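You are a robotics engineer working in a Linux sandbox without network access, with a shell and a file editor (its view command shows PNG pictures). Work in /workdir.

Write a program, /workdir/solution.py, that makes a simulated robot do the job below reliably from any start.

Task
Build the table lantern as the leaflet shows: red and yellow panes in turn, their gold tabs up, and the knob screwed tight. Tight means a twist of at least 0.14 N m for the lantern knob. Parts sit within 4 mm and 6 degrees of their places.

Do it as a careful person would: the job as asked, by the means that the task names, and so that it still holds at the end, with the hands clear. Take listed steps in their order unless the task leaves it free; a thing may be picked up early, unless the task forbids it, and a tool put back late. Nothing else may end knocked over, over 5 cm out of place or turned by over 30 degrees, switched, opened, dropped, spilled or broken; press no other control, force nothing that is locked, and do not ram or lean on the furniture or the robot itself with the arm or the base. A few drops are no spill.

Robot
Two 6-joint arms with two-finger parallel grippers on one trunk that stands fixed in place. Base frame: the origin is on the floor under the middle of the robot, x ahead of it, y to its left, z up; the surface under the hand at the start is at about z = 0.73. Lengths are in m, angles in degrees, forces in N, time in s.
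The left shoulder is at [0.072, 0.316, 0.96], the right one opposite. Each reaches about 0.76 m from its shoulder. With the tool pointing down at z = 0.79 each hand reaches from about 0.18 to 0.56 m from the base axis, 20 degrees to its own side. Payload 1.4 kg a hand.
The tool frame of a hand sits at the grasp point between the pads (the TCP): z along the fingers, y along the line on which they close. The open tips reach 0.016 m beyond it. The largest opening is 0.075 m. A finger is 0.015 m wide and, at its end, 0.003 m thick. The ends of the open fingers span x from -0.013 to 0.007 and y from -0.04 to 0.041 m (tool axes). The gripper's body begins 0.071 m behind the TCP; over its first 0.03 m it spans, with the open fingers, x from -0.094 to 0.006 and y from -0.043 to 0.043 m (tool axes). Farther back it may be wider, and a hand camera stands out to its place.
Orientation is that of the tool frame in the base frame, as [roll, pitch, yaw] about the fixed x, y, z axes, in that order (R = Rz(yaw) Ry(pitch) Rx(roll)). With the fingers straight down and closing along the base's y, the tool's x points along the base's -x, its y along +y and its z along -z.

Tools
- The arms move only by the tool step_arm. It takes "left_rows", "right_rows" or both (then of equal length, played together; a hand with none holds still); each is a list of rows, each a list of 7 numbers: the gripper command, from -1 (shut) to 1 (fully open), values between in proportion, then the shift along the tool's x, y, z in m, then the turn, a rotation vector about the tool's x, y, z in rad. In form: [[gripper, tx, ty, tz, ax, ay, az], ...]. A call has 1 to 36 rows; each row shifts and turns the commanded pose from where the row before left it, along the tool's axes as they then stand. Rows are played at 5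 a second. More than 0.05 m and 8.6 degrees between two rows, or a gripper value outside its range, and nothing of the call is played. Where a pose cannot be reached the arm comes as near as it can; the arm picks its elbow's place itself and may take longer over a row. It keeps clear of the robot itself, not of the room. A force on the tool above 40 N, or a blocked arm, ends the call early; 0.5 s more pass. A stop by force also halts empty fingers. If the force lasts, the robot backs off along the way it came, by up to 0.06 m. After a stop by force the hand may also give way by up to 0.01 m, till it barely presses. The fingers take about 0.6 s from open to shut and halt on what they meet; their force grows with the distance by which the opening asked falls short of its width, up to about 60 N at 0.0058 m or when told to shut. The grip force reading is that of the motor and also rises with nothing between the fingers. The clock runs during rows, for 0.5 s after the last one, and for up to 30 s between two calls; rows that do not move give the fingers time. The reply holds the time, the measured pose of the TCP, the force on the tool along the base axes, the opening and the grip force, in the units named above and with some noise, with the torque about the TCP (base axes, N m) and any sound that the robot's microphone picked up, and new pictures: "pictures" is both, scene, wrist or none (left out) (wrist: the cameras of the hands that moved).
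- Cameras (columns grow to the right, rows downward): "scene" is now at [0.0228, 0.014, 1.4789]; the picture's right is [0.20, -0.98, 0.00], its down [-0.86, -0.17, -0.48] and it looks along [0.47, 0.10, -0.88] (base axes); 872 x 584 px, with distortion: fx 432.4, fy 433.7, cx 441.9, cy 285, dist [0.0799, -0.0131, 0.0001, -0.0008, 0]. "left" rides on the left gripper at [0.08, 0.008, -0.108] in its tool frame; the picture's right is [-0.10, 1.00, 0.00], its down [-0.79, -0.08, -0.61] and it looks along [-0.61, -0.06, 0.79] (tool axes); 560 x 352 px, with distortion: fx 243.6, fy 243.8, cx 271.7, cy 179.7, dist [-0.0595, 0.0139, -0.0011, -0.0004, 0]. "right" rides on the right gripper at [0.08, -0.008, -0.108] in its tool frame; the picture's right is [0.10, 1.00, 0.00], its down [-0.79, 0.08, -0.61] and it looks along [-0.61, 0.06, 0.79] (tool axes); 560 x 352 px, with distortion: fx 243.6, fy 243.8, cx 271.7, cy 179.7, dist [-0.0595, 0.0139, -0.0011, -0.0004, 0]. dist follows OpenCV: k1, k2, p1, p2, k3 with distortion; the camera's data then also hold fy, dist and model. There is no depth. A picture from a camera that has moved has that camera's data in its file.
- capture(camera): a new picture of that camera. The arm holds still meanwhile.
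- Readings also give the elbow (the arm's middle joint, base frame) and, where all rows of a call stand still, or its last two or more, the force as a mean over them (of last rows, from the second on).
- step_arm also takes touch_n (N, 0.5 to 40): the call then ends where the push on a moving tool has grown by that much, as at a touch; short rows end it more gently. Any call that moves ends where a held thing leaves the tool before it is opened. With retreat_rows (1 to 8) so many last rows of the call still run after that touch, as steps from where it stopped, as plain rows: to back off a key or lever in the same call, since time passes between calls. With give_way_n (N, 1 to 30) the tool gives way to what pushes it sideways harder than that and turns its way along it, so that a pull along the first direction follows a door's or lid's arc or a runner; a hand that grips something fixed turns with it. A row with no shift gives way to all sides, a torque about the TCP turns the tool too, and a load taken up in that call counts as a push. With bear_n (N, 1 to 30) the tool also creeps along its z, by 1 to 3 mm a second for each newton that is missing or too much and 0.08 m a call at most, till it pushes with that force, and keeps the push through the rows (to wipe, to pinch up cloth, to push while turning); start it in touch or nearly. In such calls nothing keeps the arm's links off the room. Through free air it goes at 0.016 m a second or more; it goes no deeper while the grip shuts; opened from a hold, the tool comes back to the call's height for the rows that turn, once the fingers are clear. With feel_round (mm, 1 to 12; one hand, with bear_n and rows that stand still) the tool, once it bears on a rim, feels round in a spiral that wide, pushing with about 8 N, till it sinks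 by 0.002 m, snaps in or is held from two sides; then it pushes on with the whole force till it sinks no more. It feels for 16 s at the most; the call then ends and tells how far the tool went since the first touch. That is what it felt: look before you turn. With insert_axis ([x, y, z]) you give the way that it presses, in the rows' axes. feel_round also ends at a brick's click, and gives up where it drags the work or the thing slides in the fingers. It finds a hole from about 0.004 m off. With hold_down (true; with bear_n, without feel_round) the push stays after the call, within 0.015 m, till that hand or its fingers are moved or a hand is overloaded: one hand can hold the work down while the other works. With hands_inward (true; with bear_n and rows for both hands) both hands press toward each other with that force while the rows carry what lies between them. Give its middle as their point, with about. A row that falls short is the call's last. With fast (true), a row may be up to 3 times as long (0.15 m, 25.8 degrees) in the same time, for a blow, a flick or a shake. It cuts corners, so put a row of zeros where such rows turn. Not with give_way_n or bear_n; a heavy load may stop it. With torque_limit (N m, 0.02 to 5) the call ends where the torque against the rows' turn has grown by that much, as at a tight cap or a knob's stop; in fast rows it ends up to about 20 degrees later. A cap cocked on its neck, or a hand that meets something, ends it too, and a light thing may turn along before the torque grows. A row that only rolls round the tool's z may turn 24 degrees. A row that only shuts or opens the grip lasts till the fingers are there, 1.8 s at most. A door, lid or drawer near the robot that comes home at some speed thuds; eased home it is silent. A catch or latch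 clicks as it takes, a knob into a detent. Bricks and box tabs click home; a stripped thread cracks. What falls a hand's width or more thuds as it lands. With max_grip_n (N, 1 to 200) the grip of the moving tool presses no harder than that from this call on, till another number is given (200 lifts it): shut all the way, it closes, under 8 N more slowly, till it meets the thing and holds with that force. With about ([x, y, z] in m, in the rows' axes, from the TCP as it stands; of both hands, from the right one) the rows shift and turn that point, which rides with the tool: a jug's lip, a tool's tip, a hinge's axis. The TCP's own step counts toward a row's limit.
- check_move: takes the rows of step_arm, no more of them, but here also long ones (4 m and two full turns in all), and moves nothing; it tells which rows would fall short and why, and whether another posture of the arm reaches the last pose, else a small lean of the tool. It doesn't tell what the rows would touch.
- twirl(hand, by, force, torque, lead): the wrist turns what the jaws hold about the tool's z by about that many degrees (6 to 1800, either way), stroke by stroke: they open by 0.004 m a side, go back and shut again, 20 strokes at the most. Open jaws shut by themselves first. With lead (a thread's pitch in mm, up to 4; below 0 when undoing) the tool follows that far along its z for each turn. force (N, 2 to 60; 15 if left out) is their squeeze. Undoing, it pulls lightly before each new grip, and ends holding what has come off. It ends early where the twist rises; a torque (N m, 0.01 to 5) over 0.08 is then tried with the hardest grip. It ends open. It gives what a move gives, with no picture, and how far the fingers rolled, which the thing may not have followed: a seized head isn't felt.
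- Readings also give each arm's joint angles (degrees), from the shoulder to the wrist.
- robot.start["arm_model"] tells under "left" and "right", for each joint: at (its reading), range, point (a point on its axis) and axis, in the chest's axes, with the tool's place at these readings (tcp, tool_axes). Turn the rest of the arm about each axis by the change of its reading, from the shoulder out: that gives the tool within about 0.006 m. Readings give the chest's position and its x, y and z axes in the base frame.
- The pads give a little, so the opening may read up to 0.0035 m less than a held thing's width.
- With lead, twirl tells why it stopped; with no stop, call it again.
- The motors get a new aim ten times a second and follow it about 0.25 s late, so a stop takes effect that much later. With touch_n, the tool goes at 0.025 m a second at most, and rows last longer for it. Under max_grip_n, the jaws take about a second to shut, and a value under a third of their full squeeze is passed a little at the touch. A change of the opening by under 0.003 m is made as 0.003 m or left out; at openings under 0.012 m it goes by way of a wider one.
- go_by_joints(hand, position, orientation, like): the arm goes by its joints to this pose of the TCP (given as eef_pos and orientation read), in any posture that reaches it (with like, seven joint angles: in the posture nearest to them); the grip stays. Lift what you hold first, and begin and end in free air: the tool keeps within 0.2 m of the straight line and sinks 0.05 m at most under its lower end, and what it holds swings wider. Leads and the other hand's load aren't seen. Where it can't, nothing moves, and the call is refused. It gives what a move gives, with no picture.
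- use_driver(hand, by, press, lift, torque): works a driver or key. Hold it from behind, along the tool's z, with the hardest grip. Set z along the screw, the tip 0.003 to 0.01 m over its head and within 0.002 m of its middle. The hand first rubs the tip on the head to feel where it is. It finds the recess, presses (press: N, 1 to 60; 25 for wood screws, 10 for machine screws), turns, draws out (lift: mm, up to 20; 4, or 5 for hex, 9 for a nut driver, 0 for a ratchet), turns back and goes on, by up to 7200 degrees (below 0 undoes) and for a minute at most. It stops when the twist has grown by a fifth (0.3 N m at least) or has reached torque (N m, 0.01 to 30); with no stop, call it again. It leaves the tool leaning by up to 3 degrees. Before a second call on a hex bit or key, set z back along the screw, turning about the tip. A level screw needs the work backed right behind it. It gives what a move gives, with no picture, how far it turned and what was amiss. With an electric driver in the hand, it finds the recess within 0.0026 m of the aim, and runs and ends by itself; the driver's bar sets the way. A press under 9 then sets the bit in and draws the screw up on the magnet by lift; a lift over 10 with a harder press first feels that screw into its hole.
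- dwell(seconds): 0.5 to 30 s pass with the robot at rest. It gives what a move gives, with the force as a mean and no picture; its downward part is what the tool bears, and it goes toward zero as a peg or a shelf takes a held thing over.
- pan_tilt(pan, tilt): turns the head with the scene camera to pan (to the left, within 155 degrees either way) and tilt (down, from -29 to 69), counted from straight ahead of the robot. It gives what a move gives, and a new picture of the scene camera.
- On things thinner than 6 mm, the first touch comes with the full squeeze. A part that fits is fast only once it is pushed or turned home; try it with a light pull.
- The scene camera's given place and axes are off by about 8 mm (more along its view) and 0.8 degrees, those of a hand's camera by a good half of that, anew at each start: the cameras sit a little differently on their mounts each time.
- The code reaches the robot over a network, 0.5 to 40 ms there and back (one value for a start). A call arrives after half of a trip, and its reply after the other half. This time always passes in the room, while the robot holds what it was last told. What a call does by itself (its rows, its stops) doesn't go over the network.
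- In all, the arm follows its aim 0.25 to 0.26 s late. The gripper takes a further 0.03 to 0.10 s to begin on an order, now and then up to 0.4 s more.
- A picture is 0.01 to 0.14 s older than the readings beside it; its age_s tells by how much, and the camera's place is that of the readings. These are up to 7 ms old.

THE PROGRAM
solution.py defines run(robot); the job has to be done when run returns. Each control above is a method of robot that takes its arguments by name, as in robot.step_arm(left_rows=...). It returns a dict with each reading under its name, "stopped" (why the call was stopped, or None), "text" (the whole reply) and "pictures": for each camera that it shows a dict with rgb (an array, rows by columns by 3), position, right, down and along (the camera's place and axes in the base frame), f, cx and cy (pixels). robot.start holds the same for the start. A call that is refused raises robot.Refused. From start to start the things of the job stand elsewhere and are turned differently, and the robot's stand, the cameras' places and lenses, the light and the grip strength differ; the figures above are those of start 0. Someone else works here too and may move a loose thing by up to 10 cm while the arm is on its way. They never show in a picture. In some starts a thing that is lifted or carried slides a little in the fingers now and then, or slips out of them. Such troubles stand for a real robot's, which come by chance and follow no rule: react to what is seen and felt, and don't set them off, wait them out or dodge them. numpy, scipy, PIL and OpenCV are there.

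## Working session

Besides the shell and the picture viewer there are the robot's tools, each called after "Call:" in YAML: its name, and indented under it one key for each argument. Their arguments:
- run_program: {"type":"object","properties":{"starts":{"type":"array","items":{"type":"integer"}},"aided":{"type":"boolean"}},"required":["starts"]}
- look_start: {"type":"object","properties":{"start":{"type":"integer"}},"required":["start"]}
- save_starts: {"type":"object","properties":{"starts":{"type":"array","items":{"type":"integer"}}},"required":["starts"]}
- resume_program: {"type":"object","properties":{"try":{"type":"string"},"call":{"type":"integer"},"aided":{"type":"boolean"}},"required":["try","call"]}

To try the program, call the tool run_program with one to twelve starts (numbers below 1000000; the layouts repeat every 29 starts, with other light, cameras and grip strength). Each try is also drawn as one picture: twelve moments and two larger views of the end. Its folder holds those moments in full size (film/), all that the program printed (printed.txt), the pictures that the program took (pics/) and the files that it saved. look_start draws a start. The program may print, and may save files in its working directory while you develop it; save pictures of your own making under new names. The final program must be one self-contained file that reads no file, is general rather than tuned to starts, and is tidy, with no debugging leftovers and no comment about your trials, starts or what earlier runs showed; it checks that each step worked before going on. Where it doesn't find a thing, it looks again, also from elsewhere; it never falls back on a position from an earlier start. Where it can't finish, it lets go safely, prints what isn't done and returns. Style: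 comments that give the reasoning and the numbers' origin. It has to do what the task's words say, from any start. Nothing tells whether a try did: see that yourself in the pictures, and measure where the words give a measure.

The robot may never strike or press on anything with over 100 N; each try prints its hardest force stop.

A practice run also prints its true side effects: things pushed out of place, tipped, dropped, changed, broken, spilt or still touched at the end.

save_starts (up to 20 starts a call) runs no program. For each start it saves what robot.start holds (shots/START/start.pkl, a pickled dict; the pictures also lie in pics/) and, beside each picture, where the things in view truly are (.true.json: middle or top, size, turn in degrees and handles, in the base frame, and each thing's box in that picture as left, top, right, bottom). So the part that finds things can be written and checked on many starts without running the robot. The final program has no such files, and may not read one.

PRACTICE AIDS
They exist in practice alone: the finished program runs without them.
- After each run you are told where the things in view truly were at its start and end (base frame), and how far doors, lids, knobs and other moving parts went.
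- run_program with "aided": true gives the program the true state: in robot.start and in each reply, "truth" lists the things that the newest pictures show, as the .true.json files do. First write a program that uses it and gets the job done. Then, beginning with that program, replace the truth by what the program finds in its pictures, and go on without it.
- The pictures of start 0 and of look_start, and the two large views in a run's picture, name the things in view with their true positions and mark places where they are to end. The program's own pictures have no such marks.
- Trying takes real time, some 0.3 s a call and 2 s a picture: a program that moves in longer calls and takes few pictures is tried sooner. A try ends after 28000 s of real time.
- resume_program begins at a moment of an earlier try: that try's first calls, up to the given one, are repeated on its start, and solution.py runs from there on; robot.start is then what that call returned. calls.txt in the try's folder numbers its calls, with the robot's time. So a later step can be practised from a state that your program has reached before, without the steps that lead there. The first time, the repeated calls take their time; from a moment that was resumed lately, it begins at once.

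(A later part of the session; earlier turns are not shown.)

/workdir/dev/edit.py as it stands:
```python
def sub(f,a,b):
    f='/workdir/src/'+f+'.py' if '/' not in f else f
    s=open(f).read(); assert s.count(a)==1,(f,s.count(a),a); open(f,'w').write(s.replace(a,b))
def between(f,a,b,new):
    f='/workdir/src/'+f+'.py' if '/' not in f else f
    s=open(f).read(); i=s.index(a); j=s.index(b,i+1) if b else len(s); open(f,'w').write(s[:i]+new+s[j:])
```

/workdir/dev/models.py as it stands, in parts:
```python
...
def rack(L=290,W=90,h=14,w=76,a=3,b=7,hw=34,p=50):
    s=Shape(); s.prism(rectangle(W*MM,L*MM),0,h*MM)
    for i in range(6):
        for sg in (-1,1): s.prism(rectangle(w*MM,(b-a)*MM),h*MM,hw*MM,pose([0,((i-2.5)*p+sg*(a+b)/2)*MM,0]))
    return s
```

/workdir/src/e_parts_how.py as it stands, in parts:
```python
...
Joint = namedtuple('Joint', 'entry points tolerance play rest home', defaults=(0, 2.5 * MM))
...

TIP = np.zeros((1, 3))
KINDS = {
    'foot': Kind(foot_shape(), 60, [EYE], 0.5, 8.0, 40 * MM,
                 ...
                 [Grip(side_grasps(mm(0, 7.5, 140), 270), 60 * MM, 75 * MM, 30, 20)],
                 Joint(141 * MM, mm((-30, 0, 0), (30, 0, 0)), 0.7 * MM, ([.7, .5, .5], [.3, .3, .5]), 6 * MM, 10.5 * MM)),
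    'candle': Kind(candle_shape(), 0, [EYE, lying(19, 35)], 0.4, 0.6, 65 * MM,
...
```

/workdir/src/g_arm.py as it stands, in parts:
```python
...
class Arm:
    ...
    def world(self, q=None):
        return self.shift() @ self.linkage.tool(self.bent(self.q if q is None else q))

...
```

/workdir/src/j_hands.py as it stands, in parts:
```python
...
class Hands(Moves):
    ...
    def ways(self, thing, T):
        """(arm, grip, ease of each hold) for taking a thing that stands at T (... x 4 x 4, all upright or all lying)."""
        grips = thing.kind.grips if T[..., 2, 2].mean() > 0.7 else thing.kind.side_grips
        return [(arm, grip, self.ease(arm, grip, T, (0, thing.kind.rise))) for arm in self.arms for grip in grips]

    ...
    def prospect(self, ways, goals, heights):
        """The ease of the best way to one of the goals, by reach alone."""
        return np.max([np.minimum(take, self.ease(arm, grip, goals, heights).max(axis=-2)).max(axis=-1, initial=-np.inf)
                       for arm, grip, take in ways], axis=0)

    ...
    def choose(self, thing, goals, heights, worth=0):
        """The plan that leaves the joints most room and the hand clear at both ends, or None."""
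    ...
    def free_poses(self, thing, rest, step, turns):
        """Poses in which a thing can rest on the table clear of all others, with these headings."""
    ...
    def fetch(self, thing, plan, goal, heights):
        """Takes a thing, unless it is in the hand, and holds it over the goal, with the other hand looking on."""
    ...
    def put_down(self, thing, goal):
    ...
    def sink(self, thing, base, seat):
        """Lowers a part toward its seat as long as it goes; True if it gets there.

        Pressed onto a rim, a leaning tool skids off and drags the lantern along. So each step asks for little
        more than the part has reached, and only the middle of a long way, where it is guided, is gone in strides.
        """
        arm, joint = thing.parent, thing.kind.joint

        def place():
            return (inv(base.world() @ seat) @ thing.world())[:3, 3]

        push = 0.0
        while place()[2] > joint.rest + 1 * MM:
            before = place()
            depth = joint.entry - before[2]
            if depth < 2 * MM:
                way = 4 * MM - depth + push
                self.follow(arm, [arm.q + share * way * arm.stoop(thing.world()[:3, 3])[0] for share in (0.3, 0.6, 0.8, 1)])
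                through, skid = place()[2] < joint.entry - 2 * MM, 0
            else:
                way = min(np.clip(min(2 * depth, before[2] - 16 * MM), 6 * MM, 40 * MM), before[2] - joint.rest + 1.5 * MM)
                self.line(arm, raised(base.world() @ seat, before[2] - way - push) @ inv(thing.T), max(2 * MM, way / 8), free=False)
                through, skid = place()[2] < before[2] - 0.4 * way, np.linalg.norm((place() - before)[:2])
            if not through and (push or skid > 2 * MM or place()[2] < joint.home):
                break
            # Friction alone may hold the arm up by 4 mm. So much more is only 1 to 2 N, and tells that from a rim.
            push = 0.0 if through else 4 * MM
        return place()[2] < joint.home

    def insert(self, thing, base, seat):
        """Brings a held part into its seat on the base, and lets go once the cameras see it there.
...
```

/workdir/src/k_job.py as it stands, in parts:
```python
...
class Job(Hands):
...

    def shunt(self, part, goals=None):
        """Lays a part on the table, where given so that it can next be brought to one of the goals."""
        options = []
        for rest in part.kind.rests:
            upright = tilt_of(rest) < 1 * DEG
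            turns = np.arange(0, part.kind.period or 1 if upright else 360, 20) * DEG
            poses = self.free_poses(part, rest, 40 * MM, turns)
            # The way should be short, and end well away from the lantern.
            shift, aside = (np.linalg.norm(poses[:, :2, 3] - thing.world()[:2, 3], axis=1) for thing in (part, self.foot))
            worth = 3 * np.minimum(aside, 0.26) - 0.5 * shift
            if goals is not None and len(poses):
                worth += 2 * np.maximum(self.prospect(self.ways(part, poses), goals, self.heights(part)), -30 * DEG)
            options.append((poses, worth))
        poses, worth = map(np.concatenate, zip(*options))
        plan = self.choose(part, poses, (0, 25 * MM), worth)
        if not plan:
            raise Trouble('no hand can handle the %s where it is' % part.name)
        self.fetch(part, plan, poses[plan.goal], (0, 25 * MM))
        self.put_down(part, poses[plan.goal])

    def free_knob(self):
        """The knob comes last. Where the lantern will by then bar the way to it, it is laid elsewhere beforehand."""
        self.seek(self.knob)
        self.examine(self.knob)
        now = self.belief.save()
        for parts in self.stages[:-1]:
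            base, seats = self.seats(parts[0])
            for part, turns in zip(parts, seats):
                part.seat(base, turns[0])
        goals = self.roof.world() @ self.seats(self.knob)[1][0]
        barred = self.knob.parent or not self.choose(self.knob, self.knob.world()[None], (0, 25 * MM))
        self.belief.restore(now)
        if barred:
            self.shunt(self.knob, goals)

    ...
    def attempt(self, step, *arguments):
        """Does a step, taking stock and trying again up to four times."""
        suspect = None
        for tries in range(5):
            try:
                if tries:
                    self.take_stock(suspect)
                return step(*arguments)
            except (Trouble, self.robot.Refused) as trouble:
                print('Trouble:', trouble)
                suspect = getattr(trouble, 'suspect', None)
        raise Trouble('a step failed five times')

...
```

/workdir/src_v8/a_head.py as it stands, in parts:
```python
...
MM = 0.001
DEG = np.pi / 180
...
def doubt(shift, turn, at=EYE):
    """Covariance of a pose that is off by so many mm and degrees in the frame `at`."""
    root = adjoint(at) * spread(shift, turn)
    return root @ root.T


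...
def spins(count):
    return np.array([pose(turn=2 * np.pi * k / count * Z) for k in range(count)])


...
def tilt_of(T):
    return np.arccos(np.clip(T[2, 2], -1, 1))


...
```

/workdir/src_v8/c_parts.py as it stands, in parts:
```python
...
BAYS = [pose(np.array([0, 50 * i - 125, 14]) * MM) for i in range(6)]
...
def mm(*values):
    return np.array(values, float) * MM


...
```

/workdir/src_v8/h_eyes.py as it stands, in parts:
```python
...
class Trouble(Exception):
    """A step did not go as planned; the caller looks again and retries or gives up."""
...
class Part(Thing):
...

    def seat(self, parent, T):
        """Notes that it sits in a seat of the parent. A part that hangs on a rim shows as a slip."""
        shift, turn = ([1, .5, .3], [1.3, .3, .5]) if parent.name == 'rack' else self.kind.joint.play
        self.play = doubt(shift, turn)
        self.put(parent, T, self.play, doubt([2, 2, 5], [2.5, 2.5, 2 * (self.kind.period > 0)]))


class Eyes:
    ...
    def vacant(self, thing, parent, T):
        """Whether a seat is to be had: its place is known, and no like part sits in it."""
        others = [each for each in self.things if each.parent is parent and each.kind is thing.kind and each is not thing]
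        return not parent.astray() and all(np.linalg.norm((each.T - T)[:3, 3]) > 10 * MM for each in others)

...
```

Call:
resume_program:
  try: "036_start50"
  call: 269

```text
start 50: the program ran to its end; ended at 549 s after 35 calls; force stops 0; side effects: none; picture: runs/037_start50/film.png
truly, at the start (base frame, m): lantern foot middle [0.445, 0.081, 0.75], turned 11.0 degrees; battery candle middle [0.545, -0.102, 0.777], turned -34.0 degrees; lantern post middle [0.269, 0.319, 0.82], turned -166.0 degrees; lantern post middle [0.323, 0.333, 0.82], turned -166.0 degrees; lantern post middle [0.376, 0.346, 0.82], turned -166.0 degrees; lantern post middle [0.282, 0.267, 0.82], turned -166.0 degrees; lantern post middle [0.335, 0.28, 0.82], turned -166.0 degrees; lantern post middle [0.389, 0.293, 0.82], turned -166.0 degrees; fish pane middle [0.274, 0.44, 0.82], turned -78.0 degrees; blossom pane middle [0.32, 0.45, 0.82], turned -78.0 degrees; fish pane middle [0.418, 0.47, 0.82], turned -78.0 degrees; blossom pane middle [0.372, 0.461, 0.82], turned -78.0 degrees; fish pane middle [0.467, 0.481, 0.82], turned -78.0 degrees; blossom pane middle [0.516, 0.491, 0.82], turned -78.0 degrees; crown frame middle [0.375, -0.179, 0.736], turned -82.0 degrees; lantern roof middle [0.591, -0.299, 0.779], turned -92.0 degrees
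truly, at the end (base frame, m): lantern foot middle [0.445, 0.08, 0.75], turned 11.0 degrees; battery candle middle [0.445, 0.081, 0.803], turned -8.0 degrees; lantern post middle [0.502, 0.017, 0.827], turned 86.0 degrees; lantern post middle [0.418, 0.0, 0.827], turned 70.0 degrees; lantern post middle [0.362, 0.063, 0.827], turned 131.0 degrees; lantern post middle [0.529, 0.097, 0.827], turned 102.0 degrees; lantern post middle [0.472, 0.161, 0.827], turned 116.0 degrees; lantern post middle [0.389, 0.144, 0.827], turned 163.0 degrees; fish pane middle [0.274, 0.44, 0.82], turned -78.0 degrees; blossom pane middle [0.32, 0.45, 0.82], turned -78.0 degrees; fish pane middle [0.418, 0.47, 0.82], turned -78.0 degrees; blossom pane middle [0.372, 0.461, 0.82], turned -78.0 degrees; fish pane middle [0.467, 0.481, 0.82], turned -78.0 degrees; blossom pane middle [0.516, 0.491, 0.82], turned -78.0 degrees; crown frame middle [0.446, 0.081, 0.891], turned -49.0 degrees; lantern roof middle [0.591, -0.299, 0.779], turned -92.0 degrees
```

```bash
cd /workdir; grep -v "see \|orient" runs/037_start50/dev.txt | cut -c1-190 | head -40; echo "036_start50 245" > dev/res_n; cat /tmp/s1.txt /tmp/s2.txt | cut -c1-300 | grep -E "^(14|26|27|28|Tr)"
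```

```text
[269 0s] > take_stock
[269 0s]   > withdraw
[270 459s]     > park right
[273 484s]     > park left
[276 498s] CHECKPOINT 276 cpu 18
[276 498s] > add_one [crown]
[277 498s]   > watch right [436.2  78.2 922.2] 0.4363 1.245 . []
[278 508s]   < watch True q [75.  1. 98. 52. 44. 45.] d 0.38
[279 516s]   > insert crown foot [  0.   0. 155.] yaw 0.0 tilt 0.0
[283 519s]     line to [367.8 104.6 918.9] miss [-0.4  1.5 -1.   0.3  0.3  0.2] F [ 3. -1. -0.] w 0.8 gap 21.0
[287 522s]     settle [ 1.3 -1.1  0.7] -> [-0.8 -0.3  0. ] max 0.8 in 1
[287 522s]     > sink crown foot [  0.   0. 155.] yaw 0.0 tilt 0.0
[289 525s]       line to [367.4 104.8 904.4] miss [ 0.5  0.4  0.8 -0.  -0.1  0. ] F [ 2. -1.  0.] w 0.8 gap 21.0
[290 526s]       line to [367.4 104.8 900.9] miss [ 0.7  0.1  0.9 -0.  -0.2  0.1] F [2. 0. 4.] w 0.8 gap 21.0
[290 526s]     < sink True rel [ 0.8  0.1 -0.3 -0.1 -0.2  0.1]
[293 526s]     > let_go left
[296 531s]       line to [368.3 105.  932.6] miss [ 0.7  0.1 -0.1  0.1 -0.1  0. ] F [ 2. -1. -2.] w 0.0 gap 45.0
[299 531s]   < insert None rel [ 0.5  0.2  0.3 -0.  -0.1  0.2]
[299 531s] CHECKPOINT 299 cpu 27
[299 531s] > finish
[299 531s]   > withdraw
[300 534s]     > park right
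[302 542s]     > park left
[304 549s] END real 121 s, cpu 28 s
14 [16. 21.] sim 796 cpu 119 calls 353 pics 262 foot[366 -61] conv -10.0 best 13.0 of 589 [foot->[350 -45]] caR25/34 poL25/15 poL25/20 poL25/20 poL25/30 poL25/30 poL25/34 crR20/30 paL30/13 paL30/14 paL30/19 paL45/15 paL30/20 paL45/15 roR40/31 knR45/20 screwR 17
26 [18. 26.] sim 789 cpu 84 calls 361 pics 262 foot[520  38] conv -10.0 best 13.0 of 701 [foot->[455  84]] caR30/17 poL25/16 poL25/17 poL25/25 poL25/26 poL25/33 poL25/34 crR20/9 paL25/14 paL50/14 paL40/13 paL45/16 paL55/17 paL35/25 roR40/14 knR55/23 screwL 17
27 [19. 14.] sim 740 cpu 63 calls 336 pics 254 foot[398 136] conv 12.7 caL25/36 poL25/27 poL25/30 poL25/31 poL25/37 poL25/38 poL25/39 crL20/33 paL30/21 paL30/16 paL25/15 paL35/19 paL30/16 paL35/16 roR40/15 knR70/11 screwL 17
28 [16. 21.] sim 766 cpu 69 calls 344 pics 254 foot[349  88] conv 11.8 caR25/24 poL25/26 poL25/28 poL25/31 poL25/35 poL25/38 poL25/39 crR20/21 paL30/17 paL30/14 paL25/15 paL30/19 paL35/16 paL40/22 roR30/16 knR55/29 screwL 17
```

Call:
resume_program:
  try: "036_start50"
  call: 245

```text
start 50: the program ran to its end; ended at 477 s after 36 calls; force stops 0; side effects: none; picture: runs/038_start50/film.png
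truly, at the start (base frame, m): lantern foot middle [0.445, 0.081, 0.75], turned 11.0 degrees; battery candle middle [0.545, -0.102, 0.777], turned -34.0 degrees; lantern post middle [0.269, 0.319, 0.82], turned -166.0 degrees; lantern post middle [0.323, 0.333, 0.82], turned -166.0 degrees; lantern post middle [0.376, 0.346, 0.82], turned -166.0 degrees; lantern post middle [0.282, 0.267, 0.82], turned -166.0 degrees; lantern post middle [0.335, 0.28, 0.82], turned -166.0 degrees; lantern post middle [0.389, 0.293, 0.82], turned -166.0 degrees; fish pane middle [0.274, 0.44, 0.82], turned -78.0 degrees; blossom pane middle [0.32, 0.45, 0.82], turned -78.0 degrees; fish pane middle [0.418, 0.47, 0.82], turned -78.0 degrees; blossom pane middle [0.372, 0.461, 0.82], turned -78.0 degrees; fish pane middle [0.467, 0.481, 0.82], turned -78.0 degrees; blossom pane middle [0.516, 0.491, 0.82], turned -78.0 degrees; crown frame middle [0.375, -0.179, 0.736], turned -82.0 degrees; lantern roof middle [0.591, -0.299, 0.779], turned -92.0 degrees
truly, at the end (base frame, m): lantern foot middle [0.445, 0.08, 0.75], turned 11.0 degrees; battery candle middle [0.445, 0.081, 0.803], turned -8.0 degrees; lantern post middle [0.501, 0.017, 0.827], turned 86.0 degrees; lantern post middle [0.418, 0.0, 0.827], turned 70.0 degrees; lantern post middle [0.362, 0.063, 0.827], turned 131.0 degrees; lantern post middle [0.529, 0.097, 0.827], turned 102.0 degrees; lantern post middle [0.472, 0.161, 0.827], turned 116.0 degrees; lantern post middle [0.389, 0.144, 0.827], turned 163.0 degrees; fish pane middle [0.274, 0.44, 0.82], turned -78.0 degrees; blossom pane middle [0.32, 0.45, 0.82], turned -78.0 degrees; fish pane middle [0.418, 0.47, 0.82], turned -78.0 degrees; blossom pane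 middle [0.372, 0.461, 0.82], turned -78.0 degrees; fish pane middle [0.467, 0.481, 0.82], turned -78.0 degrees; blossom pane middle [0.516, 0.491, 0.82], turned -78.0 degrees; crown frame middle [0.446, 0.08, 0.891], turned -49.0 degrees; lantern roof middle [0.591, -0.299, 0.779], turned -92.0 degrees
```

```bash
cd /workdir; grep -E "TROUBLE|watch|take " runs/038_start50/dev.txt | cut -c1-190 | head; rm -rf src_v9; cp -r src src_v9; cat src/f_belief.py src/d_view.py
```

```text
[246 0s]   > watch right [436.2  78.2 922.2] 0.4363 1.245 . []
[247 419s]   < watch True q [ 80. -28. 113.  58.  38.  34.] d 0.48
[247 419s]   > take crown plan(left w22)


# ---------------------------------------------------------------- what is known, and how well

FIXED = np.zeros((6, 6))


class Belief:
    """One Kalman filter over the errors of all things, cameras and arms.

    The readings are off by up to 6 degrees and the fits are about a millimetre wide, so every
    picture serves both to place the things in it and to calibrate the arm that took it.
    """

    SIZE = 220

    def __init__(self):
        self.cover = np.zeros((self.SIZE, self.SIZE))
        self.members = []

    def enrol(self, member, cover):
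        start = self.members[-1].block.stop if self.members else 0
        member.block = slice(start, start + len(cover))
        self.members.append(member)
        self.loosen(member.block, cover)

    def save(self):
        return self.cover.copy(), [dict(vars(member)) for member in self.members]

    def restore(self, saved):
        self.cover = saved[0].copy()
        for member, values in zip(self.members, saved[1]):
            vars(member).update(values)

    def loosen(self, block, cover):
        self.cover[block, block] += cover

    def recast(self, block, jacobian):
        """Makes a block's errors a linear function of all present errors."""
        self.cover[block] = jacobian @ self.cover
        self.cover[:, block] = self.cover @ jacobian.T

    def learn(self, jacobian, surprise, noise):
        shared = self.cover @ jacobian.T
        gain = np.linalg.solve(jacobian @ shared + noise, shared.T).T
        self.cover -= gain @ shared.T
        self.cover = (self.cover + self.cover.T) / 2
        for member in self.members:
            member.correct(gain[member.block] @ surprise)


class Thing:
    """A part, a holder or a camera, posed in its parent: the room (None), another thing or an arm."""

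    def __init__(self, belief, name, shape=None, parent=None, T=EYE, cover=FIXED):
        self.belief, self.name, self.shape, self.parent, self.T = belief, name, shape, parent, T
        self.slip = FIXED       # how it may be found shifted without warning
        self.lost = False
        belief.enrol(self, cover)

    def put(self, parent, T, cover, slip=FIXED):
        """Gives it a new pose that owes nothing to the old one."""
        self.parent, self.T, self.slip, self.lost = parent, T, slip, False
        self.belief.recast(self.block, np.zeros((6, Belief.SIZE)))
        self.belief.loosen(self.block, cover)

    def pass_to(self, parent, cover, slip):
        """Gives it a new parent where it stands; cover is what the change may do to its pose."""
        T = self.world()
        self.belief.recast(self.block, adjoint(inv(T)) @ (self.jacobian() - parent.jacobian()))
        self.belief.loosen(self.block, cover)
        self.parent, self.T, self.slip = parent, inv(parent.world()) @ T, slip

    def world(self):
        return self.parent.world() @ self.T if self.parent else self.T

    def jacobian(self):
        """Its motion in the room's axes for each error in the filter."""
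        J = self.parent.jacobian() if self.parent else np.zeros((6, Belief.SIZE))
        J[:, self.block] = adjoint(self.world())
        return J

    def correct(self, step):
        self.T = nudge(self.T, step)


def edge_slopes(view, T, points, normals):
    """How far each edge point moves across its edge, in pixels, for each small step of the pose."""
    seen = apply(T, points)
    pixels = view.project(seen)
    slope = np.stack([((view.project(seen + 1e-5 * axis) - pixels) * normals).sum(axis=1) for axis in T[:3, :3].T], axis=1) / 1e-5
    return np.c_[slope, np.cross(points, slope)]


class Fit:
    """The pose of a shape in a picture, found near a forecast T whose covariance is `cover`."""

    def __init__(self, view, shape, T, cover, hiders):
        self.view, self.forecast = view, T
        self.cover = cover + doubt(0.05, 0.02)
        self.step, self.information = np.zeros(6), np.zeros((6, 6))
        self.share = self.length = 0.0
        points, tangents = visible_edges(view, shape, T, hiders)
        if len(points) < 15:
            return
        _, normals, lengths = edge_pixels(view, T, points, tangents)
        slopes = edge_slopes(view, T, points, normals)
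        blur = np.percentile(np.sqrt(((slopes @ self.cover) * slopes).sum(axis=1)), 90)
        if blur > 1.2:
            self.search(points, normals, lengths, blur)
            points, tangents = visible_edges(view, shape, self.pose(), hiders)
        if len(points) >= 15:
            self.refine(points, tangents)

    def pose(self):
        return nudge(self.forecast, self.step)

    def search(self, points, normals, lengths, blur):
        """Breeds random poses toward the best overlap with ever sharper edge maps."""
        random = np.random.default_rng(0)
        chosen = np.argsort(random.random(len(points)) / np.minimum(lengths, 2.5))[:240]
        points, normals = points[chosen], normals[chosen]
        root = np.linalg.cholesky(self.cover)
        draws = random.normal(size=(int(min(400 * blur, 5000)), 6))
        draws[0] = 0
        for reach, kept in [(9, 100), (9, 60), (5, 40), (5, 30), (3, 30), (3, 20), (1, 20), (1, 10)]:
            if reach > 1.5 * blur + 1.5:
                continue
            steps = draws @ root.T
            turned = points @ Rotation.from_rotvec(steps[:, 3:]).as_matrix().transpose(0, 2, 1)
            pixels = self.view.project(apply(self.forecast, turned + steps[:, None, :3]).astype(np.float32))
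            score = self.view.edge_score(pixels, normals[None], reach).mean(axis=1) - 0.003 * (draws ** 2).sum(axis=1)
            best = draws[np.argsort(-score)[:kept]]
            a, b, c = best[random.integers(kept, size=(3, 500))]
            draws = np.vstack([best, a + 0.6 * (b - c)])
        self.step = root @ draws[0]

    def refine(self, points, tangents):
        """Draws each edge point to the nearest edge in the picture, by robust least squares.

        Blur and gloss shift all edges toward the dark by up to half a pixel. That shift is fitted
        too, for on a slender part it would pass for several millimetres of distance.
        """
        prior, bias = np.linalg.inv(self.cover), 0.0
        for reach in (3, 2.5, 2, 2, 1.5, 1.5):
            T = self.pose()
            pixels, normals, lengths = edge_pixels(self.view, T, points, tangents)
            distance, strength, lighter = self.view.nearest_edges(pixels, normals, reach)
            slopes = edge_slopes(self.view, T, points, normals)
            lengths = np.minimum(lengths, 2.5)
            # Neighbouring points err alike, so each 2.5 pixels of edge count with an error of 1 pixel.
            miss = distance - bias * lighter
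            weight = strength * lengths / 2.5 / (1 + (4 * miss / reach) ** 2)
            to_bias = weight * lighter / (weight @ lighter ** 2 + 1 / 0.4 ** 2)
            weighted = slopes.T * weight - np.outer(slopes.T @ (weight * lighter), to_bias)
            self.information = weighted @ slopes
            change = np.linalg.solve(self.information + prior, weighted @ distance - prior @ self.step)
            self.step, bias = self.step + change, to_bias @ (distance - slopes @ change)
        self.bias = bias
        self.seen = points[strength > 0.2]
        self.length = lengths.sum()
        self.share = lengths[(np.abs(miss) < 0.7) & (strength > 0.2)].sum() / self.length

    def reading(self):
        """What the picture alone says: the step from the forecast, and its covariance."""
        faint = 1e-4 * np.linalg.inv(self.cover)
        noise = np.linalg.inv(self.information + faint)
        step = self.step + noise @ np.linalg.solve(self.cover, self.step)
        # Shading and small errors of the shapes leave an outline off by 0.3 mm and 0.3 pixels, however
        # long it is. That tells most on the distance and the tilt, which are judged by its size.
        middle = self.seen.mean(axis=0)
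        sight = middle - inv(self.pose())[:3, 3]
        size = np.linalg.norm(np.cross(self.seen - middle, unit(sight)), axis=1).mean()
        error = np.hypot(0.3 * MM, 0.3 * np.linalg.norm(sight) / self.view.focal[0])
        depth = np.r_[sight * error / size, 0, 0, 0]
        return step, noise + np.outer(depth, depth) + doubt(0.3, 0.6 * error / size / DEG, pose(middle))
# ---------------------------------------------------------------- pictures

class View:
    """One picture, with its lens and the edge maps that shapes are matched against."""

    BINS = 8                # edge directions told apart in the coarse search

    def __init__(self, picture):
        self.rgb = picture['rgb'].astype(np.float32) / 255
        self.height, self.width = self.rgb.shape[:2]
        self.focal = np.array([picture['f'], picture.get('fy', picture['f'])])
        self.centre = np.array([picture['cx'], picture['cy']])
        self.dist = np.asarray(picture.get('dist', np.zeros(5)), float)
        axes = np.c_[picture['right'], picture['down'], picture['along']]
        self.read = pose(picture['position'], Rotation.from_matrix(axes).as_matrix())
        # Edges are located in the picture as it is, but their strength counts against the
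        # brightness around them, so that dark wood in shadow weighs like a lit table.
        self.smooth = cv2.GaussianBlur(self.rgb, (0, 0), 0.6)
        self.level = np.sqrt(cv2.GaussianBlur(self.rgb.max(axis=2), (0, 0), 2.0) + 0.05)
        self.maps = {}

    def project(self, points):
        """Pixels of points given in the camera's frame."""
        x, y = np.moveaxis(points[..., :2] / np.maximum(points[..., 2:], 0.01), -1, 0)
        k1, k2, p1, p2, k3 = self.dist
        r2 = np.minimum(x * x + y * y, 3.0)     # the lens formula holds only inside the picture
        radial = 1 + r2 * (k1 + r2 * (k2 + r2 * k3))
        u = x * radial + 2 * p1 * x * y + p2 * (r2 + 2 * x * x)
        v = y * radial + 2 * p2 * x * y + p1 * (r2 + 2 * y * y)
        return np.stack([u, v], axis=-1) * self.focal + self.centre

    def rays(self, pixels):
        """Lines of sight (z = 1) of pixels."""
        matrix = np.array([[self.focal[0], 0, self.centre[0]], [0, self.focal[1], self.centre[1]], [0, 0, 1]])
        flat = cv2.undistortPoints(np.asarray(pixels, float).reshape(-1, 1, 2), matrix, self.dist)[:, 0]
        return np.c_[flat, np.ones(len(flat))]

    def inside(self, pixels, margin=3):
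        return ((pixels > margin) & (pixels < [self.width - 1 - margin, self.height - 1 - margin])).all(axis=-1)

    @staticmethod
    def sample(image, pixels):
        """Image values at a table (rows x columns x 2) of pixels."""
        return cv2.remap(image, pixels.astype(np.float32), None, cv2.INTER_LINEAR, borderMode=cv2.BORDER_REPLICATE)

    def warm(self, table):
        """Where the picture is redder or yellower than the grey table (these pixels), as every part is."""
        red, _, blue = cv2.split(cv2.GaussianBlur(self.rgb, (0, 0), 1.2))
        warmth = (red - blue) / (red + blue + 0.05)
        local = cv2.morphologyEx(warmth, cv2.MORPH_TOPHAT, np.ones((171, 171), np.uint8))
        return (local > 0.05) & (warmth > np.median(warmth[table]) + 0.03)

    def depths(self, hiders):
        """How far off the known shapes are in the pixels that they take up, with a rim of two; 9 m elsewhere."""
        depth = np.full((self.height, self.width), 9, np.float32)
        solids = [apply(T, corners) for shape, T, _ in hiders for corners in shape.solids]
        for seen in sorted(solids, key=lambda seen: -seen[:, 2].mean()):
            if seen[:, 2].min() > 0.02:
                cv2.fillConvexPoly(depth, cv2.convexHull(np.rint(self.project(seen)).astype(np.int32)), seen[:, 2].mean())
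        depth[[0, -1]] = depth[:, [0, -1]] = 0
        return cv2.erode(depth, np.ones((5, 5), np.uint8))

    def index(self, pixels):
        """Row and column of the nearest pixels inside the picture."""
        return (np.clip(pixels[..., 1] + 0.5, 0, self.height - 1).astype(int),
                np.clip(pixels[..., 0] + 0.5, 0, self.width - 1).astype(int))

    def edge_map(self, reach):
        """For each direction, how well an edge runs within about `reach` pixels of each pixel."""
        if reach not in self.maps:
            gx, gy = (cv2.Sobel(self.smooth, cv2.CV_32F, *order, scale=1 / 8) for order in ((1, 0), (0, 1)))
            xx, xy, yy = ((a * b).sum(axis=2) / self.level ** 2 for a, b in ((gx, gx), (gx, gy), (gy, gy)))
            layers = []
            for angle in np.arange(self.BINS) * np.pi / self.BINS:
                c, s = np.cos(angle), np.sin(angle)
                across = np.maximum(c * c * xx + 2 * c * s * xy + s * s * yy, 0)
                layer = (across / (xx + yy + 1e-6)) ** 3 * across / (across + 0.08 ** 2)
                if reach > 1:
                    disc = cv2.getStructuringElement(cv2.MORPH_ELLIPSE, (reach | 1, reach | 1))
                    layer = cv2.dilate(layer.astype(np.float32), disc)
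                layer = cv2.GaussianBlur(layer.astype(np.float32), (0, 0), 0.6 * reach)
                # Clutter has edges everywhere; taking off part of the local mean keeps it from attracting.
                layer -= 0.5 * cv2.GaussianBlur(layer, (0, 0), 2 * reach + 3)
                layer[[0, -1]] = layer[:, [0, -1]] = 0
                layers.append(layer)
            self.maps[reach] = np.array(layers)
        return self.maps[reach]

    def edge_score(self, pixels, normals, reach):
        """Edge-map values at the pixels, for edges with these normals."""
        layer = np.rint(np.arctan2(normals[..., 1], normals[..., 0]) * self.BINS / np.pi).astype(int) % self.BINS
        return self.edge_map(reach)[(layer, *self.index(pixels))]

    def nearest_edges(self, pixels, normals, reach):
        """Along each normal: the distance to the likeliest edge, its weight (0: none) and its way to the light."""
        step = 0.5
        steps = np.arange(-reach - 1.5, reach + 1.51, step)
        along = normals[:, ::-1] * [1, -1]
        line = pixels[:, None] + steps[None, :, None] * normals[:, None]
        profile = sum(self.sample(self.smooth, line + t * along[:, None]) for t in (-1, 0, 1)) / 3
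        change = profile[:, 2:] - profile[:, :-2]
        slope = np.linalg.norm(change, axis=2) / self.sample(self.level, pixels[:, None])
        before, middle, after = slope[:, :-2], slope[:, 1:-1], slope[:, 2:]
        steps = steps[2:-2]
        merit = middle * ((middle >= before) & (middle > after)) * np.exp(-0.5 * (steps / (0.6 * reach)) ** 2)
        best = (np.arange(len(pixels)), merit.argmax(axis=1))
        bend = np.minimum(before[best] - 2 * middle[best] + after[best], -1e-9)
        distance = steps[best[1]] + step * np.clip(0.5 * (before[best] - after[best]) / bend, -0.5, 0.5)
        # Grain alone gives slopes up to about 0.02.
        weight = np.clip((middle[best] - 0.02) / 0.08, 0, 1) * (merit[best] > 0)
        return distance, weight, unit(change[:, 1:-1][best] + 1e-9).sum(axis=1) / np.sqrt(3)


def visible_edges(view, shape, T, hiders):
    """The edge points of a shape at T (camera frame) that show: points, tangents in its own frame.

    hiders lists (shape, pose in the camera frame, margin) of all else that may be in the way.
    """
    eye = inv(T)[:3, 3]
    points, tangents = shape.edges(eye)
    seen = apply(T, points)
    keep = (seen[:, 2] > 0.03) & view.inside(view.project(seen))
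    points, tangents = points[keep], tangents[keep]
    for other, place, margin in [(shape, T, -0.3 * MM)] + hiders:
        back = inv(place)
        keep = ~other.hides(apply(back @ T, points), back[:3, 3], margin)
        points, tangents = points[keep], tangents[keep]
    return points, tangents


def edge_pixels(view, T, points, tangents):
    """Pixels, picture normals and foreshortening (pixels per edge point) of edge points."""
    pixels = view.project(apply(T, points))
    along = view.project(apply(T, points + 0.1 * Shape.SPACING * tangents)) - pixels
    length = np.linalg.norm(along, axis=1) + 1e-9
    return pixels, along[:, ::-1] * [1, -1] / length[:, None], 10 * length


class Search:
    """What a picture leaves unexplained: the warm pixels that no known thing takes up."""

    def __init__(self, view, camera, table, places, hiders):
        self.view, self.camera, self.places = view, camera, places
        self.depths = view.depths(hiders)
        # Beyond the table's edges lies a wooden floor, as warm as any part, so pixels there tell nothing.
        pixels = np.dstack(np.meshgrid(np.arange(1.5, view.width, 4), np.arange(1.5, view.height, 4)))
        rays = view.rays(pixels) @ camera[:3, :3].T
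        spots = camera[:3, 3] + rays * (TABLE - camera[2, 3]) / np.minimum(rays[:, 2:], -1e-3)
        beyond = (np.abs(apply(inv(table), spots)[:, :2]) > TABLE_SIZE / 2 - 10 * MM).any(axis=1)
        self.covered = (self.depths < 9) | (cv2.resize(beyond.reshape(pixels.shape[:2]) * 1.0, (view.width, view.height)) > 0.5)
        self.fresh = ~self.covered & (view.warm(~self.covered) if (~self.covered).sum() > 1000 else False)

    def fills(self, points):
        """The share of points (camera frame, ... x n x 3) that are not on bare table; 0 unless some explain fresh pixels."""
        where = self.view.index(self.view.project(points))
        return (self.fresh | self.covered)[where].mean(axis=-1) * (self.fresh[where].mean(axis=-1) > 0.15)

    def poses(self, shape, rests):
        """Tries a shape in each rest pose at each place; returns the best few distinct poses in the room."""
        random, back, view = np.random.default_rng(0), inv(self.camera), self.view
        shifts = (self.places @ back[:3, :3].T).astype(np.float32)
        skin, outlines, found = random.choice(shape.skin, 32), {}, []
        reach = 3 if self.camera[2, 3] > TABLE + 0.5 else 5       # about half the places' spacing, in pixels
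        for rest in rests:
            T, kept = back @ rest, np.arange(len(shifts))
            for count in (6, 32):
                filled = self.fills(apply(T, skin[:count]).astype(np.float32) + shifts[kept, None])
                kept, filled = kept[filled > 0.65], filled[filled > 0.65]
            # Which edges show changes little within some 15 degrees of view.
            eyes = (self.camera[:3, 3] - self.places[kept] - rest[:3, 3]) @ rest[:3, :3]
            sides = np.rint(4 * unit(eyes))
            for key in np.unique(sides, axis=0):
                same = (sides == key).all(axis=1)
                if tuple(key) not in outlines:
                    points, tangents = shape.edges(eyes[same][0])
                    shown = random.permutation(len(points))[:600]
                    shown = shown[~shape.hides(points[shown], eyes[same][0], -0.3 * MM)][:150]
                    outlines[tuple(key)] = points[shown], points[shown] + MM * tangents[shown]
                seen, ahead = (apply(T, points).astype(np.float32) + shifts[kept[same], None] for points in outlines[tuple(key)])
                pixels = view.project(seen)
                shows = seen[..., 2] < self.depths[view.index(pixels)]
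                scores = view.edge_score(pixels, (view.project(ahead) - pixels)[..., ::-1] * [1, -1], reach) * shows
                scores = scores.mean(axis=1) / np.sqrt(shows.mean(axis=1) + 0.01) + 0.1 * filled[same]
                found += [(score, place, rest) for score, place in zip(scores, self.places[kept[same]])]
        best, apart = [], max(12 * MM, 0.1 * np.ptp(skin, axis=0).max())
        for _, place, rest in sorted(found, key=lambda entry: -entry[0])[:600]:
            T = pose(place) @ rest
            if len(best) < 8 and all(np.abs(apply(T, skin) - apply(other, skin)).max() > apart for other in best):
                best.append(T)
        return best
```

```bash
cd /workdir; sed -n 1,59p src/c_parts.py; sed -n 87,183p src/c_parts.py; ./build.sh; python3 -m pyflakes solution.py 2>&1 | head; awk 'length>130' solution.py | wc -l; awk 'length>120' solution.py | wc -l
```

```text
# ---------------------------------------------------------------- the parts
# Sizes are in mm, measured in calibrated pictures. Each part's frame has z up from its bottom;
# the hexagons have a corner on x.

TABLE, JAW_SPAN = 0.73, 0.075
TABLE_SIZE = np.array([0.7, 1.19])
SOCKETS = [pose(85 * MM * heading(k * 60 * DEG)) for k in range(6)]
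# A slot's y points outward, as a pane's does, and its x along the side.
SLOTS = [pose(73.6 * MM * heading((k * 60 + 30) * DEG), (k - 1) * 60 * DEG * Z) for k in range(6)]
COLLARS = [pose(np.array([55 * i, 27 * j, 20]) * MM) for i in (-1, 0, 1) for j in (-1, 1)]
BAYS = [pose(np.array([0, 50 * i - 125, 14]) * MM) for i in range(6)]
FLOOR, CROWN, PANE = np.array([26, 155, 153]) * MM      # the foot's floor and the crown's seat over the table; a pane's height


def mm(*values):
    return np.array(values, float) * MM


def add_rails(shape, profile, edges):
    """The pair of rails on each side of a hexagon, from (distance to the slot's middle, z) pairs."""
    for at in SLOTS:
        for side in (-1, 1):
            shape.solid(mm(*[(x, side * y, z) for y, z in profile for x in (-35, 35)]), at)
            for y, z in edges:
                shape.line(mm(-31, side * y, z), mm(31, side * y, z), at)


def foot_shape():
    shape = Shape()
    shape.prism(polygon(112 * MM), 2.3 * MM, 11.8 * MM)
    shape.prism(polygon(106.1 * MM), 16.5 * MM, 26.2 * MM)
    for radius, top, at in [(24.7, 38, EYE)] + [(11.1, 40, at) for at in SOCKETS]:
        shape.lathe(mm((radius, 26.2), (radius, top)), at)
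        shape.circle(radius * MM, top * MM, at)
    add_rails(shape, [(3, 26.2), (3, 35.3), (5.8, 37.3), (8.3, 37.3), (8.3, 26.2)], [(5.8, 37.3), (8.3, 37.3), (8.3, 26.2)])
    return shape


def crown_shape():
    shape = Shape()
    for at in SOCKETS:
        shape.lathe(mm((11.1, 0), (11.1, 11.7)), at)
        for radius, z in mm((11.1, 0), (11.1, 11.7), (5.1, 11.7)):
            shape.circle(radius, z, at)
    add_rails(shape, [(3.2, 0), (3.2, 9.7), (5, 11.7), (11, 11.7), (11, 0)], [(3.2, 0), (5, 11.7), (11, 11.7), (11, 0)])
    return shape


def candle_shape():
    shape = Shape()
    shape.lathe(mm((17.7, 0), (18.8, 2), (18.8, 68), (17.7, 70)))
    shape.circle(18.3 * MM, 0.7 * MM)
    shape.circle(18.3 * MM, 69.5 * MM)
    shape.lathe(mm((2, 74), (5, 81), (1, 94)))
    return shape




def ground_shape():
    """The rim of a pane's picture, where only the ground colour shows."""
    shape = Shape()
    shape.prism(rectangle(59.6 * MM, 5 * MM), 0, PANE, edges=False)
    for y in (-2.5, 2.5):
        shape.loop(mm((-22, y, 20), (22, y, 20), (22, y, 119), (-22, y, 119)), face=np.sign(y) * Y)
    return shape


def rack_shape():
    shape = Shape()
    shape.prism(rectangle(84 * MM, 284 * MM), 0, 12.4 * MM)
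    for at in BAYS:
        for y in (-5, 5):
            shape.prism(rectangle(73 * MM, 4 * MM), 0, 23 * MM, at @ pose(mm(0, y, 0)))
    return shape


def roof_shape(whole=True):
    """Not whole: only the boss and its stud count in a picture."""
    shape = Shape()
    for radius, low, high in mm((70.3, 0, 8.2), (79, 8.2, 23.3), (108, 23.3, 27.1)):
        shape.prism(polygon(radius), low, high, edges=whole)
    ridge = mm((107.2, 27.2), (73.6, 34.1), (44.4, 45.7), (17.7, 64.3))
    for (r0, z0), (r1, z1) in zip(ridge, ridge[1:]):
        shape.solid(np.vstack([np.c_[polygon(r), np.full(6, z - MM)] for r, z in ((r0, z0), (r1, z1))]))
        for corner in spins(6) if whole else []:
            rod = corner @ pose([r0, 0, z0], np.arctan2(r1 - r0, z1 - z0) * Y)
            shape.lathe([(1.8 * MM, 0), (1.8 * MM, np.hypot(r1 - r0, z1 - z0))], rod, solid=False)
    shape.lathe(mm((14.7, 64.5), (14.7, 86.5)))
    shape.circle(14.7 * MM, 64.5 * MM)
    shape.circle(14.7 * MM, 86.5 * MM)
    shape.lathe(mm((2.7, 86.5), (2.7, 97), (1.7, 99)))
    return shape


def knob_shape():
    shape = Shape()
    shape.lathe(mm((14, 0), (14, 16), (5.7, 21.4)))
    shape.lathe(mm((5.7, 21.4), (8.3, 27.2), (2.6, 36.5)))
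    for radius, z in mm((14, 0), (14, 16), (2.6, 36.5)):
        shape.circle(radius, z)
    return shape


def leaflet_shape():
    """An A3 board that leans back, with the edges of its title and of the hexagon printed on it."""
    shape, board = Shape(), pose(turn=31 * DEG * Y)
    shape.loop(mm((0, 212, 0), (0, -212, 0), (0, -212, 301), (0, 212, 301)), board)
    shape.loop(np.c_[np.zeros(6), polygon(55 * MM) + mm(-142, 63)], board)
    for z in (277, 294):
        shape.line(mm(0, 198, z), mm(0, -34, z), board)
    for y, z in itertools.product(np.arange(-159, 160, 106), (50, 150, 251)):
        shape.prism(rectangle(6 * MM, 106 * MM), -50 * MM, 50 * MM, board @ pose(mm(3.5, y, z)), edges=False)
    return shape


def table_shape():
    """The far edge and the two sides; the near edge may lie under the robot's platform."""
    shape, corners = Shape(), np.c_[rectangle(*TABLE_SIZE), np.zeros(4)]
    for a, b in ((1, 0), (0, 3), (3, 2)):
        shape.line(corners[a], corners[b])
    return shape


@lru_cache(maxsize=None)
def jaw_shape(gap):
    """Fingers and gripper body in the tool's frame, at an opening in mm."""
    shape = Shape()
    for side in (-1, 1):
        def corners(*points):
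            return mm(*[(x, side * (gap / 2 + y), z) for x, y, z in points])

        # Cross-sections: z, the far edge's x, the pad's y, the back's y. The near face is at x = 6.
        sections = [(15, -7, -0.6, 2.9), (-12.3, -31, 0.9, 7.3), (-50, -66, 3, 23.1), (-66, -80, 4, 27)]
        for pair in zip(sections, sections[1:]):
            shape.solid(corners(*[(x, y, z) for z, far, pad, back in pair for x in (6, far) for y in (pad, back)]))
        lines = [((6, 2.85, 12.8), (6, 7.3, -12.3)), ((6, 7.3, -12.3), (6, 23.1, -50))]
        if gap > 30:
            lines += [((-6.8, -0.58, 12.8), (-47, 2.1, -30)), ((6, -0.58, 12.8), (6, 3, -50))]
        for line in lines:
            shape.line(*corners(*line))
    shape.solid(mm(*[(x, y, z) for x in (-94, 7) for y in (-52, 52) for z in (-65, -100)]))
    return shape


def wrist_shape():
    """The gripper's motor and the hand camera on its stalk, in the tool's frame."""
    shape = Shape()
    shape.prism(polygon(40 * MM, 8), -200 * MM, -100 * MM, pose(mm(-44, 0, 0)), edges=False)
    shape.prism(rectangle(34 * MM, 48 * MM), -28 * MM, 3 * MM, pose(mm(80, 0, -108), -37.6 * DEG * Y), edges=False)
    shape.solid(mm(*[(x, y, z) for x in (-10, 85) for y in (-15, 15) for z in (-115, -145)]))
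    return shape


2365 solution.py
python3.13: No module named pyflakes
21
59
```

```bash
cd /workdir; grep -l "slipped" runs/*/dev.txt | while read f; do echo "== $f"; grep -v "see \|orient" $f | grep -B4 "slipped" | cut -c1-170 | grep "slipped\|take \|shut"; done | head -60
```

```text
== runs/033_start71/dev.txt
[304 521s]     shut 60 gap 21.3
[305 524s] TROUBLE in take the crown slipped out of the fingers
== runs/033_start76/dev.txt
[505 825s]     shut 20 gap 59.4
[506 828s] TROUBLE in take the pane slipped out of the fingers
== runs/033_start77/dev.txt
[579 979s]     shut 30 gap 26.7
[580 983s] TROUBLE in take the knob slipped out of the fingers
== runs/034_start29/dev.txt
[536 852s]     shut 60 gap 28.8
[537 854s] TROUBLE in take the roof slipped out of the fingers
== runs/034_start37/dev.txt
[277 456s]     shut 60 gap 21.1
[279 462s] TROUBLE in add_one the crown slipped out of the fingers
[514 865s]     shut 20 gap 59.4
[515 867s] TROUBLE in take the pane slipped out of the fingers
[605 1023s]     shut 30 gap 27.0
[606 1026s] TROUBLE in take the knob slipped out of the fingers
== runs/034_start39/dev.txt
[264 442s]     shut 60 gap 21.1
[265 444s] TROUBLE in take the crown slipped out of the fingers
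== runs/034_start40/dev.txt
[341 584s]     shut 20 gap 59.5
[342 587s] TROUBLE in take the pane slipped out of the fingers
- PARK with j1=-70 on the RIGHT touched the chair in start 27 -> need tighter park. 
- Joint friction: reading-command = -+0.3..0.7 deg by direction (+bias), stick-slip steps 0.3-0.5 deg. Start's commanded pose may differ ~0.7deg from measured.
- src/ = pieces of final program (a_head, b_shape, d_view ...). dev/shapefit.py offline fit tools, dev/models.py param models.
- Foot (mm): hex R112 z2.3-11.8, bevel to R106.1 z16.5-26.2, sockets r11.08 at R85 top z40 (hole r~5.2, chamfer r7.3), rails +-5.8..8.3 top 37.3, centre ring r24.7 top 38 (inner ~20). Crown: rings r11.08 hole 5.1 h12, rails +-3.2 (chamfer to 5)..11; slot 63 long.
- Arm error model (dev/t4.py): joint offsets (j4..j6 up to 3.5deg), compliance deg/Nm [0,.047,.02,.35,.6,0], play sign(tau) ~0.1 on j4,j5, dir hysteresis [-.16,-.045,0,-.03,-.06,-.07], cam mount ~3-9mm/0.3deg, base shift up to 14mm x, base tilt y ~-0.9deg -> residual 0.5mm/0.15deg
--
```

```bash
cd /workdir/dev && python3 - <<'EOF'
from edit import *
sub('e_parts_how','''TIP = np.zeros((1, 3))
''','''TIP, ENDS = np.zeros((1, 3)), mm((-30, 0, 0), (30, 0, 0))
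RACKED = Joint(23 * MM, ENDS, 0.7 * MM, ([1, .5, .3], [1.3, .3, .5]))       # a pane in a bay of the rack
''')
sub('e_parts_how','Joint(141 * MM, mm((-30, 0, 0), (30, 0, 0)), 0.7 * MM','Joint(141 * MM, ENDS, 0.7 * MM')
sub('h_eyes','''    def seat(self, parent, T):''','''    def joint(self, parent):
        return RACKED if parent.name == 'rack' else self.kind.joint

    def seat(self, parent, T):''')
sub('h_eyes','''        shift, turn = ([1, .5, .3], [1.3, .3, .5]) if parent.name == 'rack' else self.kind.joint.play
        self.play = doubt(shift, turn)
''','''        self.play = doubt(*self.joint(parent).play)
''')
s=open('/workdir/src/j_hands.py').read()
assert s.count('arm, joint = thing.parent, thing.kind.joint')==2
open('/workdir/src/j_hands.py','w').write(s.replace('arm, joint = thing.parent, thing.kind.joint','arm, joint = thing.parent, thing.joint(base)'))
between('k_job','    def shunt(self','    def free_knob','''    def shunt(self, part, goals=None):
        """Lays a part on the table, or stands a pane in the rack; where given, so that it can next be brought to one of the goals."""
        bays = [bay for bay in BAYS if part in self.panes and self.vacant(part, self.rack, bay)]
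        bays = (np.reshape(bays, (-1, 1, 4, 4)) @ spins(2)).reshape(-1, 4, 4)
        groups, worths = [self.rack.world() @ bays], []
        for rest in part.kind.rests:
            upright = tilt_of(rest) < 1 * DEG
            groups.append(self.free_poses(part, rest, 40 * MM, np.arange(0, part.kind.period or 1 if upright else 360, 20) * DEG))
        for poses in groups:
            # The way should be short, and end well away from the lantern.
            shift, aside = (np.linalg.norm(poses[:, :2, 3] - thing.world()[:2, 3], axis=1) for thing in (part, self.foot))
            worths.append(3 * np.minimum(aside, 0.26) - 0.5 * shift)
            if goals is not None and len(poses):
                worths[-1] += 2 * np.maximum(self.prospect(self.ways(part, poses), goals, self.heights(part)), -30 * DEG)
        poses, heights = np.concatenate(groups), (0, RACKED.entry + self.LEAD_IN if len(bays) else 25 * MM)
        plan = self.choose(part, poses, heights, np.concatenate(worths))
        if not plan:
            raise Trouble('no hand can handle the %s where it is' % part.name)
        self.fetch(part, plan, poses[plan.goal], heights)
        if plan.goal < len(bays):
            self.insert(part, self.rack, bays[plan.goal])
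        else:
            self.put_down(part, poses[plan.goal])

''')
sub('k_job','''            except (Trouble, self.robot.Refused) as trouble:''','''            except (Trouble, self.robot.Refused, np.linalg.LinAlgError) as trouble:''')
sub('f_belief','        self.bias = bias\n','')
EOF
cd ..; grep -n "CHECKPOINT\|> take pane" runs/036_start56/dev.txt | head -30; grep -n "\.bias" dev/*.py | head -3
```

```text
1:[0 0s] CHECKPOINT 0 cpu 1
6:[5 15s] CHECKPOINT 5 cpu 2
89:[17 80s] CHECKPOINT 17 cpu 33
91:[17 80s] CHECKPOINT 17 cpu 34
100:[19 84s] CHECKPOINT 19 cpu 35
176:[51 135s] CHECKPOINT 51 cpu 44
248:[85 187s] CHECKPOINT 85 cpu 55
316:[117 231s] CHECKPOINT 117 cpu 63
386:[149 276s] CHECKPOINT 149 cpu 72
453:[181 318s] CHECKPOINT 181 cpu 81
523:[214 363s] CHECKPOINT 214 cpu 89
590:[246 410s] CHECKPOINT 246 cpu 97
644:[279 470s] CHECKPOINT 279 cpu 109
652:[281 475s]   > take pane0 plan(left w5)
704:[316 530s] CHECKPOINT 316 cpu 118
713:[318 536s]   > take pane1 plan(left w5)
766:[353 591s] CHECKPOINT 353 cpu 131
777:[355 597s]   > take pane2 plan(left w60)
836:[389 646s] CHECKPOINT 389 cpu 140
844:[391 653s]   > take pane3 plan(left w60)
898:[423 697s] CHECKPOINT 423 cpu 147
907:[425 709s]   > take pane4 plan(left w60)
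961:[460 757s] CHECKPOINT 460 cpu 158
970:[462 762s]   > take pane5 plan(left w60)
1025:[502 819s] CHECKPOINT 502 cpu 167
1045:[507 831s] CHECKPOINT 507 cpu 169
1102:[541 882s] CHECKPOINT 541 cpu 181
1161:[585 945s] CHECKPOINT 585 cpu 189
1336:[734 1225s] CHECKPOINT 734 cpu 199
1353:[740 1239s] CHECKPOINT 740 cpu 200
```

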